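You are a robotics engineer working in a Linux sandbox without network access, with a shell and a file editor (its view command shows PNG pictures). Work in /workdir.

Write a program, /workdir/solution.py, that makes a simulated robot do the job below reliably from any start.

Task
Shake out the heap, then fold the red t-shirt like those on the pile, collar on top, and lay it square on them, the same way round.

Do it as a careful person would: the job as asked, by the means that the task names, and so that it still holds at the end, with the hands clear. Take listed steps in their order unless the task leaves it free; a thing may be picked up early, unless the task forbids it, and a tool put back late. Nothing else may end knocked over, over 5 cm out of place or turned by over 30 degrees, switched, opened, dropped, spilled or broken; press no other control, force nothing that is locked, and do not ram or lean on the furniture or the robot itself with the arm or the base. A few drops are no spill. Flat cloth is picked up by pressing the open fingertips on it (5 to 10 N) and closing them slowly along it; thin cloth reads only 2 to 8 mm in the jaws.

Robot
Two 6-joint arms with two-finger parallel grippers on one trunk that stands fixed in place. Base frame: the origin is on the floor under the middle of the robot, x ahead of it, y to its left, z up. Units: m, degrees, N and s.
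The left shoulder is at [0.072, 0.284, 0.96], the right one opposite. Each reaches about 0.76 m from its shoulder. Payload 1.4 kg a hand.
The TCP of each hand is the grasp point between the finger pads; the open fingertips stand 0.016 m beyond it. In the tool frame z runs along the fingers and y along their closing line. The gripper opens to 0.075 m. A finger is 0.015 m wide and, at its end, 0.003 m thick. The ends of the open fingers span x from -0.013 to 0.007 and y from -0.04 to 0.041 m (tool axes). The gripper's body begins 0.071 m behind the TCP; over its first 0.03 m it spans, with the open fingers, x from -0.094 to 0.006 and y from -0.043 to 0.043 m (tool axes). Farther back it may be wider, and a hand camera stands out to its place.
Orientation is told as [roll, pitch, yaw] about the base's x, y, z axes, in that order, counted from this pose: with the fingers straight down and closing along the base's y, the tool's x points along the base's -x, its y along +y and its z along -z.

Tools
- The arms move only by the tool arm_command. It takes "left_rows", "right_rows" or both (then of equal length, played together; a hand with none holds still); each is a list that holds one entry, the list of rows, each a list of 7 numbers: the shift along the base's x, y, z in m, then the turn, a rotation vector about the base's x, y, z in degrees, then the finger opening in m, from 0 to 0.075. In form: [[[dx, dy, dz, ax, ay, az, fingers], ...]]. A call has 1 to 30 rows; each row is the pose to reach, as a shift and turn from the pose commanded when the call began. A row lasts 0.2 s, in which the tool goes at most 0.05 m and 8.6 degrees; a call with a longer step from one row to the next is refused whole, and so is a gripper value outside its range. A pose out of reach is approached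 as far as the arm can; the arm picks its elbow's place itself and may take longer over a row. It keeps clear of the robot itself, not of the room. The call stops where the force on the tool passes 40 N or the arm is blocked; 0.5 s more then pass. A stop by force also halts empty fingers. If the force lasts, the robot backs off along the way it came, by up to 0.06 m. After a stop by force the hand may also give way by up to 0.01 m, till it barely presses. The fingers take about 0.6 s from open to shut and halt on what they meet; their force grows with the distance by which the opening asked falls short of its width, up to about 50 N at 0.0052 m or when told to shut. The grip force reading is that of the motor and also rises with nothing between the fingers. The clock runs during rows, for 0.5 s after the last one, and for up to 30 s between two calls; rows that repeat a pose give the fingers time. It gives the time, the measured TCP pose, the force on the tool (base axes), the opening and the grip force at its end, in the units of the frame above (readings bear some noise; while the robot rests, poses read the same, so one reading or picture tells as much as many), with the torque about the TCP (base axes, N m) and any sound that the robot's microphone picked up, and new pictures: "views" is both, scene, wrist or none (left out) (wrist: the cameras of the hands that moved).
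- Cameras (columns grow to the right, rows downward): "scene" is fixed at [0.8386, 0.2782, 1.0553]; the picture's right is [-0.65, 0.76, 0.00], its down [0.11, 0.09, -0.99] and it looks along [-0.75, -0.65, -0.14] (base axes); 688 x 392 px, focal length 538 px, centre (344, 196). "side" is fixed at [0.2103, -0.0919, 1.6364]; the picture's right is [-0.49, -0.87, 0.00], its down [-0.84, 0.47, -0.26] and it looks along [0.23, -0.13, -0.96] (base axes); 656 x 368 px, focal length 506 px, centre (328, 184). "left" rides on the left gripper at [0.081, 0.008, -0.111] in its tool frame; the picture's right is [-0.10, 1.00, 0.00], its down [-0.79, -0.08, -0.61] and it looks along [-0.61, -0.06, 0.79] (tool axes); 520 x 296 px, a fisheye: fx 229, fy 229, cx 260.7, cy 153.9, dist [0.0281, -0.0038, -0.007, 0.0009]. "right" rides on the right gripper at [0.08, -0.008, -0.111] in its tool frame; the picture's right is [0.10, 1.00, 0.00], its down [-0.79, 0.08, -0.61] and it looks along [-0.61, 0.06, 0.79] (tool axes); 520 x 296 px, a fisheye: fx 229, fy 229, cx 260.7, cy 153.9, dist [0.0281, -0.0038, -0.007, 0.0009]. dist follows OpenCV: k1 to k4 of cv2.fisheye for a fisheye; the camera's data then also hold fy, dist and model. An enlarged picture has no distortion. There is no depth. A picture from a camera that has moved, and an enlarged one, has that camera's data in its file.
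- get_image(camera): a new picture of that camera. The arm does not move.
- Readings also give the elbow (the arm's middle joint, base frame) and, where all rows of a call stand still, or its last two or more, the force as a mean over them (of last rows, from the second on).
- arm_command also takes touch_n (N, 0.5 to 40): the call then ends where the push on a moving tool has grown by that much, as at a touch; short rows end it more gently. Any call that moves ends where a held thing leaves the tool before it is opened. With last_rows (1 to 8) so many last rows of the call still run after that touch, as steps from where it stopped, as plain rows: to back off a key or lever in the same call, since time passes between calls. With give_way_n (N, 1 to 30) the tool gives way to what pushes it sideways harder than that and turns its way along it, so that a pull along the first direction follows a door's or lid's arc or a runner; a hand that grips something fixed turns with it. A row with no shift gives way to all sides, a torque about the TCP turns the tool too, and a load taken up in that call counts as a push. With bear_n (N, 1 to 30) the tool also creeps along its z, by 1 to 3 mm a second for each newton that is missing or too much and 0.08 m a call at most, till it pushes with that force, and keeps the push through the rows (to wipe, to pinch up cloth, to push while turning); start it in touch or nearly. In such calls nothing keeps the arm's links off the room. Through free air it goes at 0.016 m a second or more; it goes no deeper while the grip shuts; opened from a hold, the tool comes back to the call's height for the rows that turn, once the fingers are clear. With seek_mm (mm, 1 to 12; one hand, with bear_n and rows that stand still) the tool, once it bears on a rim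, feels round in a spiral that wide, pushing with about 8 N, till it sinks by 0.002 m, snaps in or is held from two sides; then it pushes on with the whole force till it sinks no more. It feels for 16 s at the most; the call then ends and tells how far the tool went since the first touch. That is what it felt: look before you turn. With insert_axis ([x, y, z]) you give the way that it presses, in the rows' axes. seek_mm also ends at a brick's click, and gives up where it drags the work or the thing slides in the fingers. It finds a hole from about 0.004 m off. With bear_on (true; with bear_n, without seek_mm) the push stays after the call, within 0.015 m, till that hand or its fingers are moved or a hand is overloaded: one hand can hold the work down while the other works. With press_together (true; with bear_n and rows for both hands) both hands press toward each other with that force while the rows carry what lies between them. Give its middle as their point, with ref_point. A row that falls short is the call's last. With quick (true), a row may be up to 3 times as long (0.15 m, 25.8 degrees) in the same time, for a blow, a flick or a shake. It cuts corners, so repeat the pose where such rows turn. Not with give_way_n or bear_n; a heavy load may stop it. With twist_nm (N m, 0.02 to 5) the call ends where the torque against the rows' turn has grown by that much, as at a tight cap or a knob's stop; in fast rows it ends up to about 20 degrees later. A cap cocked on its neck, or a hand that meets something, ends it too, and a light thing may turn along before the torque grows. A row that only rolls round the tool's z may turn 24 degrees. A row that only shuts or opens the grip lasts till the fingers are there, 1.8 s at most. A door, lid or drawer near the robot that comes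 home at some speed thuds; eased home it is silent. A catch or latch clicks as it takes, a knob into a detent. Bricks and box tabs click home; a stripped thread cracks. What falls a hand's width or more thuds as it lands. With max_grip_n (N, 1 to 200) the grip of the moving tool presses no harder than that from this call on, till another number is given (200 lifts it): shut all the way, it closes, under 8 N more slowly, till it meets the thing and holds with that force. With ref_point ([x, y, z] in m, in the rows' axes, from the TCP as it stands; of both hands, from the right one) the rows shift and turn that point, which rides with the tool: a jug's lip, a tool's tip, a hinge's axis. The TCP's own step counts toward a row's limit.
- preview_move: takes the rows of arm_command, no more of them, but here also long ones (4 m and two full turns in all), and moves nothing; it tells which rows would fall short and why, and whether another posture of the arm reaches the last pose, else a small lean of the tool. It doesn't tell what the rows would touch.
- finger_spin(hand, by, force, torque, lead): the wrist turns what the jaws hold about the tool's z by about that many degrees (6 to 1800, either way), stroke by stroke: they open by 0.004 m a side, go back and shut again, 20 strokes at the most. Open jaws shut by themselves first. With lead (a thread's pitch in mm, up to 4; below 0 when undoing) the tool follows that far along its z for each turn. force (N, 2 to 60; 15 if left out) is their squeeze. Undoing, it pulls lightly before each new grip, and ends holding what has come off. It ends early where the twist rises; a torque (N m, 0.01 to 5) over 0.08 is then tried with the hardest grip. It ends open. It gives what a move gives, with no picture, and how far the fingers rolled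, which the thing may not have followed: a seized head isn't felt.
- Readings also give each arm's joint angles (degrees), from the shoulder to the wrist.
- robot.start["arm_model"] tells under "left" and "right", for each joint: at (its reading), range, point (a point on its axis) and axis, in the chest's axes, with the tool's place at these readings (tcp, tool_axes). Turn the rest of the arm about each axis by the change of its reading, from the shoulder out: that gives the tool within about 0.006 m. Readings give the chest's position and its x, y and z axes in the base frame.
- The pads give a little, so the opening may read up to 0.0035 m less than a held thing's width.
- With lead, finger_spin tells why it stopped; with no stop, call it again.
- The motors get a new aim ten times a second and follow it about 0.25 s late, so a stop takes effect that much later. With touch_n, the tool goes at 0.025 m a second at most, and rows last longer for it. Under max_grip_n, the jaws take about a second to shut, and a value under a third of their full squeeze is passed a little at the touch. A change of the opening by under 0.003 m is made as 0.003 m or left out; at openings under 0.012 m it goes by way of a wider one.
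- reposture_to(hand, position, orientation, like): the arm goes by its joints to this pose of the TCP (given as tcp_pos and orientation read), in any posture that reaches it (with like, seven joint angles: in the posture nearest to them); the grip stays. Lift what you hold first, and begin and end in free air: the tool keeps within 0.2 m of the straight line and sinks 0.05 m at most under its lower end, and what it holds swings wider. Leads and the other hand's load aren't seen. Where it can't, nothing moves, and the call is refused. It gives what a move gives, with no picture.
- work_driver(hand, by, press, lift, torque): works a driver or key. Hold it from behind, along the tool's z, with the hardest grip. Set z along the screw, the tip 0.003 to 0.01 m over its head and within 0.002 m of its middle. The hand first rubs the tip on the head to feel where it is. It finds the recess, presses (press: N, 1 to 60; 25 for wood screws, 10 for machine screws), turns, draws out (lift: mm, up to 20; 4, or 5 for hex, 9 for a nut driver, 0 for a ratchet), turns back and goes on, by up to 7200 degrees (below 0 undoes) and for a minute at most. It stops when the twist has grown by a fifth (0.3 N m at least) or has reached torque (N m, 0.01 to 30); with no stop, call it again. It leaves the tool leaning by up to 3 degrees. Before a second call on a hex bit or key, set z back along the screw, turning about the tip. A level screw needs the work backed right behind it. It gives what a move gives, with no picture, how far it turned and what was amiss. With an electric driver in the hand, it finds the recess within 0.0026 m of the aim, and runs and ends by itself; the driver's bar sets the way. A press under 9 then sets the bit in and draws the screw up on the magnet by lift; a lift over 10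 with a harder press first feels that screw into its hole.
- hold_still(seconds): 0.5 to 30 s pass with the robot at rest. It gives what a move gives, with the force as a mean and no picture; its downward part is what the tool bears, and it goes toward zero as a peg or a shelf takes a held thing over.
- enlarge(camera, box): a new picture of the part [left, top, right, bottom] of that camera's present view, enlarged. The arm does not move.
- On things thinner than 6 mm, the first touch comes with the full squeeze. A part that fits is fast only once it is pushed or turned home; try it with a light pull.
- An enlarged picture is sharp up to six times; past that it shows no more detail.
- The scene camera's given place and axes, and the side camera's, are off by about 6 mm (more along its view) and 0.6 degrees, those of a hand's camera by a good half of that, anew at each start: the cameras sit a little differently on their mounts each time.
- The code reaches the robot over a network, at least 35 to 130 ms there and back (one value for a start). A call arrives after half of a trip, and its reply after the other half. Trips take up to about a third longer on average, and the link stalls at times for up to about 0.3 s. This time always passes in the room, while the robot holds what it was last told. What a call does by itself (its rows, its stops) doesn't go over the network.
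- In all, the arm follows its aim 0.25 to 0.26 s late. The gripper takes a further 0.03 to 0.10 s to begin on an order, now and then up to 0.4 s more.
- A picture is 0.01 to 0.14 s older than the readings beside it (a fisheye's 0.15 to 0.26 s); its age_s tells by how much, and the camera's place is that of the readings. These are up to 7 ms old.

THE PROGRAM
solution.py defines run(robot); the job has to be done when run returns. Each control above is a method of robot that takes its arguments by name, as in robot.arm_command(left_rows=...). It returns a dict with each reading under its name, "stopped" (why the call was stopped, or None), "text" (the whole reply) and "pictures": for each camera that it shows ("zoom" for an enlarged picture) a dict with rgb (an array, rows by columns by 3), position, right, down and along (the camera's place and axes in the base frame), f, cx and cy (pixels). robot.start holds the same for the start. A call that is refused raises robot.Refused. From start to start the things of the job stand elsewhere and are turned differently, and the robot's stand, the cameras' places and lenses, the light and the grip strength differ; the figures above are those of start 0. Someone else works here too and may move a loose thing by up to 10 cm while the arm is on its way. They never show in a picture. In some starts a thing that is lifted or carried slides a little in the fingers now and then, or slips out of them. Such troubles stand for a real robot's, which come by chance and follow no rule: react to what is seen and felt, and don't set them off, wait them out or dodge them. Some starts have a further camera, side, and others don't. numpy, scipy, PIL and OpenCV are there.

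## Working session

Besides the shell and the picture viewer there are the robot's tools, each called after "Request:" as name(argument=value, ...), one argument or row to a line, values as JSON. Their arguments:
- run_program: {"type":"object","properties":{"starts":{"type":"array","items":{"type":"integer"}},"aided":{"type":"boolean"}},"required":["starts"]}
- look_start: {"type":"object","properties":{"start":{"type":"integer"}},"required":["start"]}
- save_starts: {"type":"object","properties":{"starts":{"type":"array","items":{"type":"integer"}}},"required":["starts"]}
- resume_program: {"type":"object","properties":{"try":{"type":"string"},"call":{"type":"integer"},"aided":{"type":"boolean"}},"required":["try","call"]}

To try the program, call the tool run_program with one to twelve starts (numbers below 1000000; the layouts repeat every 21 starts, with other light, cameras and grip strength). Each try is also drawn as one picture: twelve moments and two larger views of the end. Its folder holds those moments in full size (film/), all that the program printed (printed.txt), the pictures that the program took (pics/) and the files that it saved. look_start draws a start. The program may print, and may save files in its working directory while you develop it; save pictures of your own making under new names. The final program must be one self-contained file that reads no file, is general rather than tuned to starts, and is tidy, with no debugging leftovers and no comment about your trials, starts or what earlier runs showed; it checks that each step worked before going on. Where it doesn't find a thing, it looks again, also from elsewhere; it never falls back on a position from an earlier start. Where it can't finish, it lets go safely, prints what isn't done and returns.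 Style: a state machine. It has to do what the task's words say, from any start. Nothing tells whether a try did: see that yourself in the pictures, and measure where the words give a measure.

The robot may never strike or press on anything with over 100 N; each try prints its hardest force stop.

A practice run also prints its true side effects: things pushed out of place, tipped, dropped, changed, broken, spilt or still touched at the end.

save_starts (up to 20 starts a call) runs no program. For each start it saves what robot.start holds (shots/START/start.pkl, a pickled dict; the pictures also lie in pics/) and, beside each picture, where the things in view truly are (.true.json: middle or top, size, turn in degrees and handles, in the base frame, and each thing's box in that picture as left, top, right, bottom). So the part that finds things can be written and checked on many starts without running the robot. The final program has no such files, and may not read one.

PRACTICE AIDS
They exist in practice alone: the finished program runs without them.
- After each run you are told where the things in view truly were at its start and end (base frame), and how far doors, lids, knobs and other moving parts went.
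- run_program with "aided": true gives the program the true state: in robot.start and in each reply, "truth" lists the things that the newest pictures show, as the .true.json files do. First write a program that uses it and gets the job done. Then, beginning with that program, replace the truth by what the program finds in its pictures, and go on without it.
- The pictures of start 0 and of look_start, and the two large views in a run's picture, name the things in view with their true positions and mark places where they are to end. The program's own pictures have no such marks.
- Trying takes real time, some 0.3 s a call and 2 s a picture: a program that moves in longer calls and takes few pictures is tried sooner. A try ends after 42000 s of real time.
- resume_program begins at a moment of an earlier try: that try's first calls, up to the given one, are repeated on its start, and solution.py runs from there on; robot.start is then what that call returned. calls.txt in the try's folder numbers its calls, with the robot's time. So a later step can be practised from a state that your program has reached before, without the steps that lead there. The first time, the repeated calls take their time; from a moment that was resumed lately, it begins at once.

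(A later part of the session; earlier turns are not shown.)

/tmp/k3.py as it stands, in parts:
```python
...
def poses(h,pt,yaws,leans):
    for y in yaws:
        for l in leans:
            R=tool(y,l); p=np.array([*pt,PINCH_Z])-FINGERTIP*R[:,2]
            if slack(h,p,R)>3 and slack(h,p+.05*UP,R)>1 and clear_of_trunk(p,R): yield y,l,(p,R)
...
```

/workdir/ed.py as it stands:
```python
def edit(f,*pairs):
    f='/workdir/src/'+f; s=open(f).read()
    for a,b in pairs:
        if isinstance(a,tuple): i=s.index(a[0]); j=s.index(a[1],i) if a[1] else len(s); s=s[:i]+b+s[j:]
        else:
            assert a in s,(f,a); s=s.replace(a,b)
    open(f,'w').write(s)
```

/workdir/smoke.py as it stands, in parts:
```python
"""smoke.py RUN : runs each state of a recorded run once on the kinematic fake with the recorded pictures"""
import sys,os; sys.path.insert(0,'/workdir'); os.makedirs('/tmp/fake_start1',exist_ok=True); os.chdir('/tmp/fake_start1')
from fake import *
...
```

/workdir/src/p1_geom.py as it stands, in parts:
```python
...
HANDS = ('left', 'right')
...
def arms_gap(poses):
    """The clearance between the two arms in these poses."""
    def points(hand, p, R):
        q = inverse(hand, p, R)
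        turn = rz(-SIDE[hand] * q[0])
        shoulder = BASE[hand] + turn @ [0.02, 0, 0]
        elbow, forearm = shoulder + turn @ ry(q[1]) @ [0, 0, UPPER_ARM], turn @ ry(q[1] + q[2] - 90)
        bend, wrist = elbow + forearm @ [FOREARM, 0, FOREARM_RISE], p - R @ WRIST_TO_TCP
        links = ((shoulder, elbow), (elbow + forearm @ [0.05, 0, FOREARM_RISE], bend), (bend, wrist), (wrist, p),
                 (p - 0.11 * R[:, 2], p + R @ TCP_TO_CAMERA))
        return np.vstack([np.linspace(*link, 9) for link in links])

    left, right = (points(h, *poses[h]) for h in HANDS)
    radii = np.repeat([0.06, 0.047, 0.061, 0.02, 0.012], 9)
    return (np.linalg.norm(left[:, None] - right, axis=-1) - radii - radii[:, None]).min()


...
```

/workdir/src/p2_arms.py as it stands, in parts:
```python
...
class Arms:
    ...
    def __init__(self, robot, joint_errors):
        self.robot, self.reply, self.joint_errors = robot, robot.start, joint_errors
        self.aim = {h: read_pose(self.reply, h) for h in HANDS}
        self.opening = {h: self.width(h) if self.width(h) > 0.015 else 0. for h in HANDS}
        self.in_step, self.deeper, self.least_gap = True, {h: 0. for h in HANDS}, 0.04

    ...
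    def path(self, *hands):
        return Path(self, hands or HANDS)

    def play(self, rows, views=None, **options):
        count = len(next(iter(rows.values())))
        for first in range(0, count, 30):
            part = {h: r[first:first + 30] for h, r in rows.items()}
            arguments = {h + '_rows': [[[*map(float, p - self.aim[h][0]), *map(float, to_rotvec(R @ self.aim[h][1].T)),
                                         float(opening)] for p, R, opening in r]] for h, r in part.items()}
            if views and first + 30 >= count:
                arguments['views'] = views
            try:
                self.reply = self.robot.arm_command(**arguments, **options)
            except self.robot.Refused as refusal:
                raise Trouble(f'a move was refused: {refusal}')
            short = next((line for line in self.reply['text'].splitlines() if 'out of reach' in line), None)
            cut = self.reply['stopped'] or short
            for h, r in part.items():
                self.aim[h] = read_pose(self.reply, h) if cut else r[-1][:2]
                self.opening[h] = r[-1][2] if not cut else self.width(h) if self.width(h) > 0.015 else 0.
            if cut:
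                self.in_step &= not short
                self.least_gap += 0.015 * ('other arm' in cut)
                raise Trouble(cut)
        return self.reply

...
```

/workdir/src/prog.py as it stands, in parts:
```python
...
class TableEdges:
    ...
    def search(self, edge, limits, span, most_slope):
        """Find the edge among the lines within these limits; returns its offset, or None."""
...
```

```bash
cd /workdir; python3 - <<'EOF'
import sys; sys.path.insert(0,'/workdir')
from ed import edit
edit('p2_arms.py',('for h in HANDS}, 0.04','for h in HANDS}, -0.005'),("0.015 * ('other arm'","0.025 * ('other arm'"))
edit('p1_geom.py',('The clearance between the two arms in these poses.','Roughly the clearance between the two arms in these poses.'))
EOF
python3 build.py; python3 smoke.py 029_start67 2>&1 | cut -c1-160 | grep -E 'was|Trouble|Error|File'; python3 smoke.py 029_start73 2>&1 | cut -c1-160 | grep -E 'was|Trouble|Error|File'; grep -n 'def flaw' -A3 src/harness.py | head; cp -r src /tmp/src_030; cp -r src exp/src_030
```

```text
inspect_shirt 62 -> inspect_shirt (was fold_left)  
fetch_pile 104 -> fetch_pile (was stack)  
finish 133 -> None (was )  
return_pile 104 -> return_tray (was return_pile)  
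finish 120 -> None (was )  
40:def flaw(s,frame,half):
41-    r=_flaw(s,frame,half); log('    flaw',show(frame),'half %.3f'%half,'neck',frame.local(s.neck(frame).origin),'sleeves',[round(s.extent(frame,k,ARMPIT-.03,LENGTH),3) for k in(1,-1)],r); return r
42-Cloth.flaw=flaw
43-STATES='find_table park_tray inspect_shirt fold_left fold_right fold_in_half turn_round check_turn fetch_pile stack check_stack return_pile return_tray finish'.split()
```

Request:
run_program(
  starts=[86,89,90,93,94,95,98,99,101,102,103,104],
  aided=true,
)

```text
start 86: the program ran to its end; ended at 439 s after 120 calls; force stops 0; side effects: kids pile was pushed out of place; picture: runs/030_start86/film.png
truly, at the start (base frame, m): red t-shirt middle [0.344, -0.377, 0.774], its own corners (two of the hem, then the upper outer ends) [[0.41, -0.376, 0.742], [0.363, -0.373, 0.742], [0.315, -0.283, 0.741], [0.393, -0.45, 0.741]], the middle of its top edge [0.271, -0.377, 0.747], 19% lying open; cardboard flat middle [0.493, 0.007, 0.767], turned -101.0 degrees
truly, at the end (base frame, m): red t-shirt middle [0.55, -0.848, 0.791], its own corners (two of the hem, then the upper outer ends) [[0.621, -0.828, 0.792], [0.448, -0.904, 0.742], [0.568, -0.888, 0.783], [0.623, -0.872, 0.782]], the middle of its top edge [0.661, -0.946, 0.783], 33% lying open; cardboard flat middle [0.504, -0.015, 0.767], turned -101.0 degrees

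start 89: the program ran to its end; ended at 394 s after 107 calls; force stops 0; side effects: none; picture: runs/030_start89/film.png
truly, at the start (base frame, m): red t-shirt middle [0.406, -0.313, 0.774], its own corners (two of the hem, then the upper outer ends) [[0.34, -0.314, 0.742], [0.387, -0.317, 0.742], [0.435, -0.407, 0.741], [0.357, -0.24, 0.741]], the middle of its top edge [0.479, -0.313, 0.747], 19% lying open; folded yellow t-shirt middle [0.502, -0.759, 0.771], turned -62.0 degrees; cardboard flat middle [0.61, 0.062, 0.767], turned -76.0 degrees; folded blue t-shirt middle [0.504, -0.771, 0.75], turned -65.0 degrees
truly, at the end (base frame, m): red t-shirt middle [0.616, -0.007, 0.75], its own corners (two of the hem, then the upper outer ends) [[0.592, 0.19, 0.742], [0.544, 0.181, 0.742], [0.498, -0.06, 0.742], [0.531, -0.068, 0.741]], the middle of its top edge [0.672, -0.216, 0.776], 51% lying open; cardboard flat middle [0.782, -0.373, 0.767], turned -179.0 degrees

start 90: the program ran to its end; ended at 395 s after 113 calls; force stops 0; side effects: none; picture: runs/030_start90/film.png
truly, at the start (base frame, m): red t-shirt middle [0.406, -0.363, 0.774], its own corners (two of the hem, then the upper outer ends) [[0.34, -0.364, 0.742], [0.387, -0.367, 0.742], [0.435, -0.457, 0.741], [0.357, -0.291, 0.741]], the middle of its top edge [0.479, -0.363, 0.747], 19% lying open; cardboard flat middle [0.51, 0.041, 0.767], turned -60.0 degrees
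truly, at the end (base frame, m): red t-shirt middle [0.592, 0.021, 0.747], its own corners (two of the hem, then the upper outer ends) [[0.497, 0.064, 0.742], [0.688, 0.27, 0.742], [0.399, 0.117, 0.745], [0.68, -0.211, 0.753]], the middle of its top edge [0.494, -0.111, 0.742], 62% lying open; cardboard flat middle [0.79, -0.362, 0.767], turned -175.0 degrees

start 93: the program ran to its end; ended at 456 s after 129 calls; force stops 0; side effects: kids pile was pushed out of place; picture: runs/030_start93/film.png
truly, at the start (base frame, m): red t-shirt middle [0.344, -0.327, 0.774], its own corners (two of the hem, then the upper outer ends) [[0.41, -0.326, 0.742], [0.363, -0.323, 0.742], [0.315, -0.233, 0.741], [0.393, -0.4, 0.741]], the middle of its top edge [0.271, -0.327, 0.747], 19% lying open; cardboard flat middle [0.526, 0.038, 0.767], turned -81.0 degrees
truly, at the end (base frame, m): red t-shirt middle [0.607, 0.061, 0.748], its own corners (two of the hem, then the upper outer ends) [[0.51, -0.006, 0.748], [0.691, -0.183, 0.751], [0.423, -0.041, 0.741], [0.627, 0.244, 0.755]], the middle of its top edge [0.525, 0.196, 0.742], 56% lying open; cardboard flat middle [0.802, -0.362, 0.767], turned -175.0 degrees

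start 94: the program ran to its end; ended at 472 s after 137 calls; force stops 1, the hardest at 40 N; side effects: none; picture: runs/030_start94/film.png
truly, at the start (base frame, m): red t-shirt middle [0.444, -0.327, 0.774], its own corners (two of the hem, then the upper outer ends) [[0.51, -0.326, 0.742], [0.463, -0.323, 0.742], [0.415, -0.233, 0.741], [0.493, -0.4, 0.741]], the middle of its top edge [0.371, -0.327, 0.747], 19% lying open
truly, at the end (base frame, m): red t-shirt middle [0.389, 0.087, 0.746], its own corners (two of the hem, then the upper outer ends) [[0.332, 0.178, 0.716], [0.311, 0.05, 0.701], [0.371, 0.033, 0.754], [0.371, 0.056, 0.777]], the middle of its top edge [0.334, 0.088, 0.658], 23% lying open

start 95: the program ran to its end; ended at 421 s after 133 calls; force stops 0; side effects: none; picture: runs/030_start95/film.png
truly, at the start (base frame, m): red t-shirt middle [0.406, -0.313, 0.774], its own corners (two of the hem, then the upper outer ends) [[0.34, -0.314, 0.742], [0.387, -0.317, 0.742], [0.435, -0.407, 0.741], [0.357, -0.24, 0.741]], the middle of its top edge [0.479, -0.313, 0.747], 19% lying open; cardboard flat middle [0.533, 0.119, 0.767], turned -116.0 degrees
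truly, at the end (base frame, m): red t-shirt middle [0.534, -0.044, 0.747], its own corners (two of the hem, then the upper outer ends) [[0.697, 0.157, 0.745], [0.601, -0.095, 0.744], [0.506, -0.166, 0.741], [0.37, 0.114, 0.747]], the middle of its top edge [0.365, -0.124, 0.743], 73% lying open; cardboard flat middle [0.787, -0.364, 0.767], turned -177.0 degrees

start 98: the program ran to its end; ended at 369 s after 112 calls; force stops 6, the hardest at 40 N; side effects: none; picture: runs/030_start98/film.png
truly, at the start (base frame, m): red t-shirt middle [0.294, -0.377, 0.774], its own corners (two of the hem, then the upper outer ends) [[0.36, -0.376, 0.742], [0.313, -0.373, 0.742], [0.265, -0.283, 0.741], [0.343, -0.45, 0.741]], the middle of its top edge [0.221, -0.377, 0.747], 19% lying open; cardboard flat middle [0.484, -0.007, 0.767], turned -91.0 degrees
truly, at the end (base frame, m): red t-shirt middle [0.336, 0.083, 0.75], its own corners (two of the hem, then the upper outer ends) [[0.248, 0.147, 0.755], [0.434, 0.203, 0.76], [0.195, 0.239, 0.742], [0.389, -0.083, 0.744]], the middle of its top edge [0.21, -0.019, 0.742], 48% lying open

start 99: the program ran to its end; ended at 356 s after 96 calls; force stops 0; side effects: none; picture: runs/030_start99/film.png
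truly, at the start (base frame, m): red t-shirt middle [0.294, -0.277, 0.774], its own corners (two of the hem, then the upper outer ends) [[0.36, -0.276, 0.742], [0.313, -0.273, 0.742], [0.265, -0.183, 0.741], [0.343, -0.35, 0.741]], the middle of its top edge [0.221, -0.277, 0.747], 19% lying open; cardboard flat middle [0.475, 0.137, 0.767], turned -116.0 degrees
truly, at the end (base frame, m): red t-shirt middle [0.545, -0.738, 0.794], its own corners (two of the hem, then the upper outer ends) [[0.606, -0.618, 0.772], [0.609, -0.795, 0.788], [0.569, -0.695, 0.795], [0.609, -0.734, 0.782]], the middle of its top edge [0.658, -0.712, 0.762], 31% lying open

start 101: the program ran to its end; ended at 420 s after 121 calls; force stops 0; side effects: none; picture: runs/030_start101/film.png
truly, at the start (base frame, m): red t-shirt middle [0.356, -0.363, 0.774], its own corners (two of the hem, then the upper outer ends) [[0.29, -0.364, 0.742], [0.337, -0.367, 0.742], [0.385, -0.457, 0.741], [0.307, -0.29, 0.741]], the middle of its top edge [0.429, -0.363, 0.747], 19% lying open; cardboard flat middle [0.545, 0.054, 0.767], turned -77.0 degrees; folded yellow t-shirt middle [0.42, -0.726, 0.771], turned -98.0 degrees; folded blue t-shirt middle [0.417, -0.741, 0.75], turned -101.0 degrees
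truly, at the end (base frame, m): red t-shirt middle [0.403, -0.733, 0.799], its own corners (two of the hem, then the upper outer ends) [[0.505, -0.687, 0.787], [0.436, -0.803, 0.784], [0.469, -0.731, 0.798], [0.434, -0.768, 0.783]], the middle of its top edge [0.528, -0.764, 0.783], 28% lying open

start 102: the program ran to its end; ended at 355 s after 100 calls; force stops 0; side effects: none; picture: runs/030_start102/film.png
truly, at the start (base frame, m): red t-shirt middle [0.506, -0.263, 0.774], its own corners (two of the hem, then the upper outer ends) [[0.44, -0.264, 0.742], [0.487, -0.267, 0.742], [0.535, -0.357, 0.741], [0.457, -0.191, 0.741]], the middle of its top edge [0.579, -0.263, 0.747], 19% lying open
truly, at the end (base frame, m): red t-shirt middle [0.6, 0.021, 0.755], its own corners (two of the hem, then the upper outer ends) [[0.549, 0.072, 0.762], [0.498, -0.047, 0.765], [0.559, -0.026, 0.749], [0.647, 0.036, 0.761]], the middle of its top edge [0.485, 0.065, 0.742], 28% lying open; cardboard flat middle [0.78, -0.369, 0.767], turned -176.0 degrees

start 103: the program ran to its end; ended at 398 s after 112 calls; force stops 0; side effects: kids pile was pushed out of place; picture: runs/030_start103/film.png
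truly, at the start (base frame, m): red t-shirt middle [0.356, -0.313, 0.774], its own corners (two of the hem, then the upper outer ends) [[0.29, -0.314, 0.742], [0.337, -0.317, 0.742], [0.385, -0.407, 0.741], [0.307, -0.24, 0.741]], the middle of its top edge [0.429, -0.313, 0.747], 19% lying open; cardboard flat middle [0.466, 0.053, 0.767], turned -65.0 degrees
truly, at the end (base frame, m): red t-shirt middle [0.419, -0.497, 0.795], its own corners (two of the hem, then the upper outer ends) [[0.488, -0.427, 0.792], [0.42, -0.591, 0.786], [0.464, -0.479, 0.788], [0.51, -0.46, 0.785]], the middle of its top edge [0.536, -0.551, 0.766], 34% lying open; folded yellow t-shirt middle [0.422, -0.491, 0.771], turned -95.0 degrees; folded blue t-shirt middle [0.42, -0.504, 0.75], turned -97.0 degrees; cardboard flat middle [0.815, -0.374, 0.767], turned -178.0 degrees

start 104: the program ran to its end; ended at 410 s after 121 calls; force stops 0; side effects: kids pile was pushed out of place; picture: runs/030_start104/film.png
truly, at the start (base frame, m): red t-shirt middle [0.406, -0.313, 0.774], its own corners (two of the hem, then the upper outer ends) [[0.34, -0.314, 0.742], [0.387, -0.317, 0.742], [0.435, -0.407, 0.741], [0.357, -0.24, 0.741]], the middle of its top edge [0.479, -0.313, 0.747], 19% lying open; cardboard flat middle [0.589, 0.086, 0.767], turned -87.0 degrees
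truly, at the end (base frame, m): red t-shirt middle [0.57, 0.008, 0.753], its own corners (two of the hem, then the upper outer ends) [[0.522, 0.109, 0.747], [0.463, 0.015, 0.758], [0.578, 0.031, 0.751], [0.544, 0.024, 0.759]], the middle of its top edge [0.478, 0.086, 0.742], 30% lying open; folded yellow t-shirt middle [0.426, -0.229, 0.771], turned -86.0 degrees; folded blue t-shirt middle [0.428, -0.236, 0.75], turned -89.0 degrees; cardboard flat middle [0.797, -0.375, 0.767], turned -178.0 degrees
```

```bash
cd /workdir; cat > st.py <<'EOF'
import sys,glob,re
for f in sorted(glob.glob(f'/workdir/runs/{sys.argv[1]}_start*/log.txt'),key=lambda f:int(re.search(r'start(\d+)',f)[1])):
    s=re.search(r'start(\d+)',f)[1]
    if len(sys.argv)>2 and s not in sys.argv[2].split(','): continue
    o=[]
    for l in open(f):
        l=l.rstrip()
        if l.startswith('=='): o.append(l.split()[1].replace('inspect_shirt','I').replace('fold_','').replace('park_tray','pt').replace('find_table','').replace('return_','r').replace('fetch_pile','tow')); last=l
        elif l.startswith('  >>'): o[-1]+=':'+l.split()[1].replace('shake_by_','')
        elif re.match(r'[a-zA-Z]',l): o.append('['+l[:75]+']')
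    print(s,f'({int(s)%21})',' '.join(o),'| min',last.split()[-1])
EOF
python3 st.py 030
```

```text
86 (2)  pt pt I:ends I:hem I left right [fold_right: the right hand caught no cloth] right in_half turn_round check_turn tow tow tow tow tow stack check_stack check_stack [patted] rpile rpile rpile rpile [return_pile: the pile cannot be pushed to its place] rpile rtray rtray | min 135
89 (5)  pt pt I:ends [inspect_shirt: the right hand caught no cloth] I:ends [inspect_shirt: the right hand caught no cloth] I:ends [inspect_shirt: the right hand caught no cloth] I:ends I:hem I:cross_sleeves I:ends I:ends I:ends I:ends I:ends I:ends I | min 140
90 (6)  pt pt I:ends I:hem I:cross_sleeves I:ends I:ends I:ends I:ends I:ends I:ends I:ends I:ends I | min 142
93 (9)  pt pt I:ends I:hem I left right in_half turn_round check_turn tow tow tow stack check_stack [check_stack: stopped in row 4 (right hand): the held thing left the tool; t] check_stack [check_stack: right hand out of reach, approached as far as the arm can: row] [freeing the hands: right hand out of reach, approached as far as the arm ca] [freeing the hands: right hand out of reach, approached as far as the arm ca] [freeing the hands: right hand out of reach, approached as far as the arm ca] check_stack:draw_to_middle [starting over: the shirt does not lie folded with its collar on top] rpile rpile rpile rpile rpile rpile rpile I:ends I | min 139
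94 (10)  pt pt pt I:ends I:hem I left right in_half turn_round check_turn tow tow tow tow stack [stack: the left hand caught no cloth] stack [stack: the left hand caught no cloth] stack [stack: the left hand caught no cloth] stack [stack: the left hand caught no cloth] stack [stack: the left hand caught no cloth] stack [stack: the left hand caught no cloth] rpile [return_pile: stopped in row 10 (right hand): the force on the tool passed i] rpile rpile rpile rpile rtray rtray rtray finish [Not done: the shirt is not folded on the pile (stack failed)] | min 116
95 (11)  pt pt I:ends I:hem I:cross_sleeves I:ends I:ends I:ends I:ends I:ends I:hem I:hem I:ends I:hem I:ends I | min 140
98 (14)  pt pt I:ends [inspect_shirt: left hand out of reach, approached as far as the arm can: ro] [freeing the hands: left hand out of reach, approached as far as the arm can] I:ends [inspect_shirt: stopped in row 24 (left hand): the arm was blocked (arm near] I:ends [inspect_shirt: left hand out of reach, approached as far as the arm can: ro] I:ends [inspect_shirt: stopped in row 24 (left hand): the arm was blocked (arm near] I:ends [inspect_shirt: left hand out of reach, approached as far as the arm can: ro] I:ends [inspect_shirt: stopped in row 24 (left hand): the arm was blocked (arm near] I:ends [inspect_shirt: left hand out of reach, approached as far as the arm can: ro] I:ends I:hem I left [fold_left: stopped in row 7 (left hand): the force on the tool passed its l] left right [starting over: a side is not folded straight] I:ends I:hem [inspect_shirt: the left hand caught no cloth] I:ends [inspect_shirt: stopped in row 1 (left hand): the force on the tool passed i] I [inspect_shirt: stopped in row 2 (left hand): the force on the tool passed i] [freeing the hands: stopped in row 7 (left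 hand): the force on the tool pass] [freeing the hands: stopped in row 2 (left hand): the force on the tool pass] rtray [return_tray: stopped in row 1 (left hand): the force on the tool passed its] rtray rtray finish [Not done: the shirt is not folded on the pile (inspect_shirt failed)] | min 83
99 (15)  pt pt I:ends I:hem I left right in_half turn_round check_turn tow tow tow tow stack check_stack [patted] rpile rpile rpile rtray rtray finish [The shirt lies folded on the pile.] | min 108
101 (17)  pt pt I:ends I:hem I:cross_sleeves I:ends I:hem I left right in_half turn_round check_turn tow tow tow stack check_stack rpile rpile rpile rtray rtray finish [The shirt lies folded on the pile.] | min 131
102 (18)  pt pt pt I:ends I:hem I:cross_sleeves I:ends I:ends I:hem I left right in_half turn_round check_turn | min 136
103 (19)  pt pt I:ends I:hem I:cross_sleeves I:ends I:hem I left right in_half turn_round check_turn tow tow tow tow stack check_stack rpile rpile | min 137
104 (20)  pt pt I:ends I:hem I:cross_sleeves I:ends I:hem I left right in_half turn_round check_turn tow tow tow stack [stack: the left hand caught no cloth] stack [stack: the left hand caught no cloth] stack [stack: the left hand caught no cloth] stack [stack: the left hand caught no cloth] stack [stack: the left hand caught no cloth] stack | min 135
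```

```bash
cd /workdir; python3 seq.py 030 89,90,95,98,102 10 >/dev/null 2>&1; cp view/a.jpg view/b.jpg; python3 /tmp/e1.py 030 86,93,99,101,103; ls -la view/*.jpg
```

```text
-rw-r--r-- 1 agent agent 408352 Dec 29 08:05 view/a.jpg
-rw-r--r-- 1 agent agent 712044 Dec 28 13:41 view/all_left.jpg
-rw-r--r-- 1 agent agent 717690 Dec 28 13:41 view/all_right.jpg
-rw-r--r-- 1 agent agent 840584 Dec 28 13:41 view/all_scene.jpg
-rw-r--r-- 1 agent agent 755329 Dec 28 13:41 view/all_side.jpg
-rw-r--r-- 1 agent agent 516925 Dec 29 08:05 view/b.jpg
```

View /workdir/view/a.jpg

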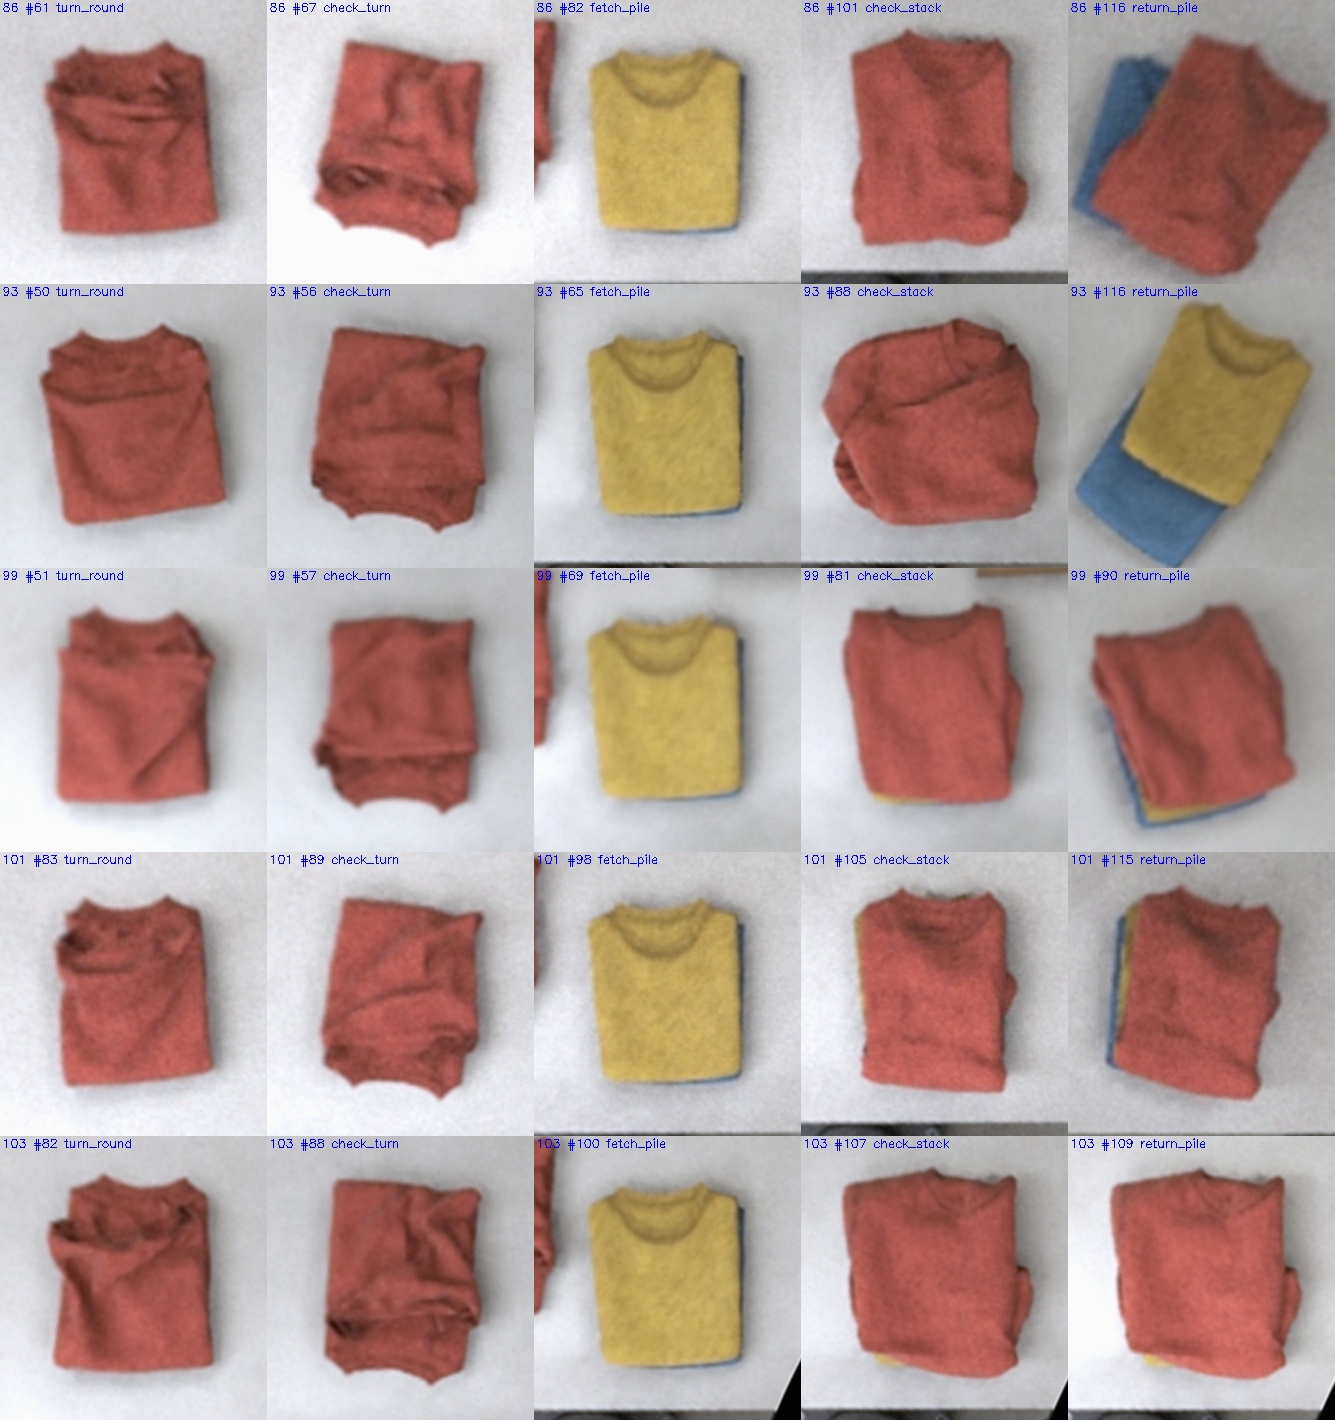

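View /workdir/view/b.jpg

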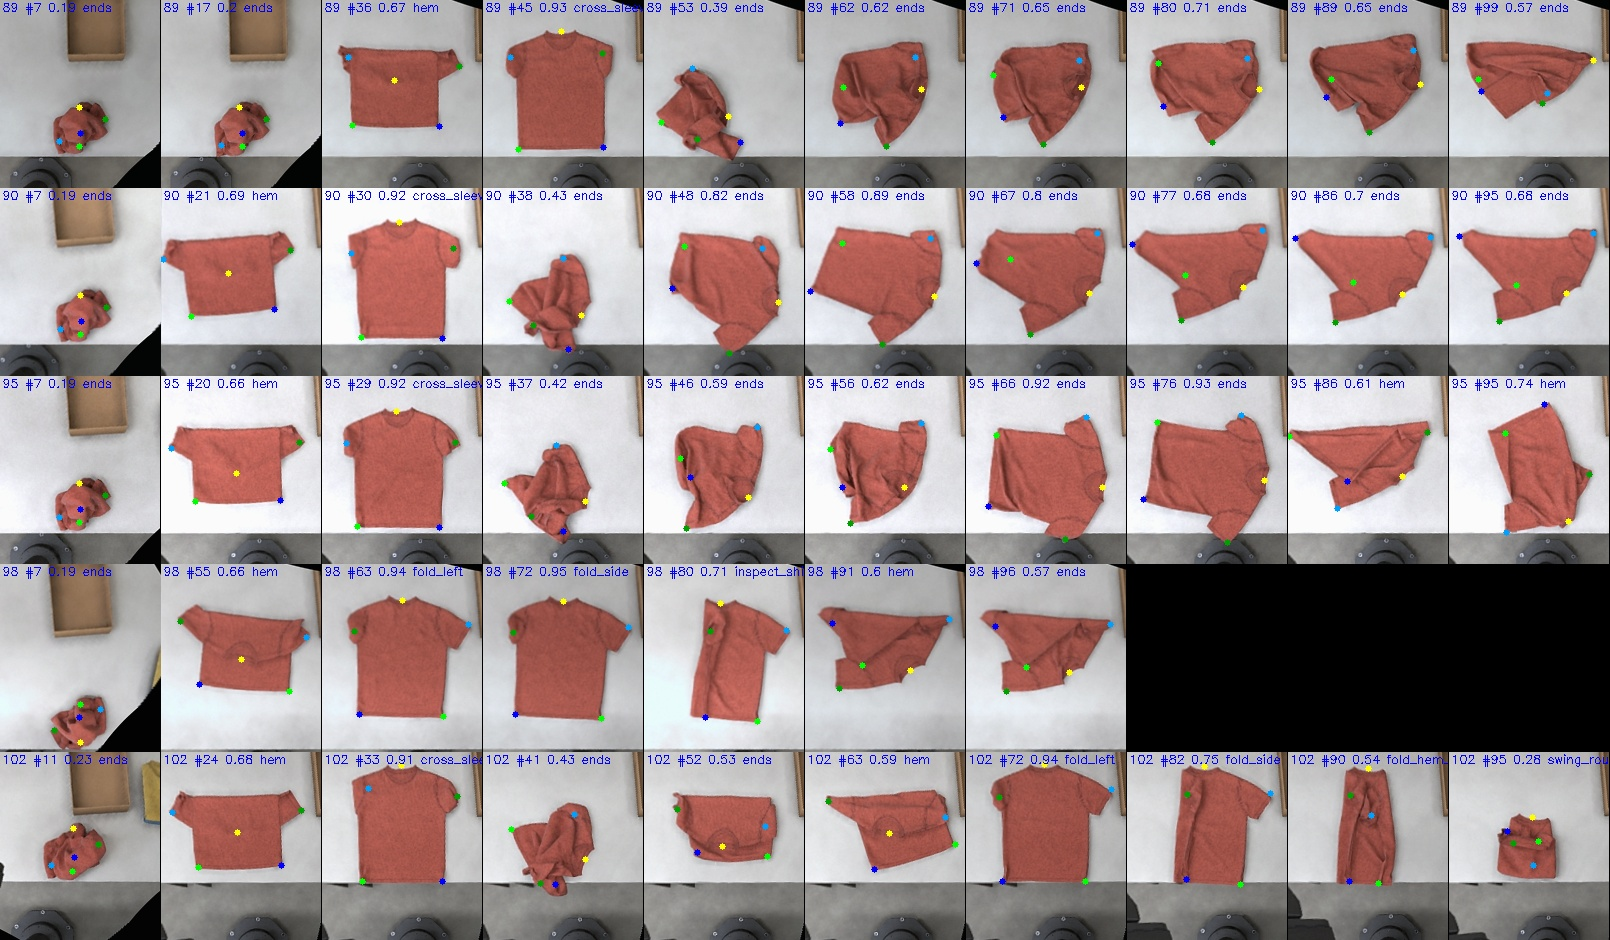

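```bash
cd /workdir; ls; wc -l src/*.py
```

```text
build.py
calib_an.py
coll.py
ed.py
exp
fake.py
hand_masks.pkl
layouts.py
mont.py
pics
res.py
runs
seq.py
shots
show.py
smoke.py
solution.py
src
st.py
start0
tools_tmp
top.py
tops.py
view
vs2.py
vsearch.py
   194 src/base.py
    41 src/dev.py
    91 src/e_common.py
    63 src/harness.py
   185 src/p1_geom.py
   141 src/p2_arms.py
   270 src/p3_cam.py
   114 src/p4_things.py
   174 src/p5_shirt.py
   289 src/p6_moves.py
   183 src/p7_slide.py
   366 src/p8_job.py
  1722 src/prog.py
  3833 total
```

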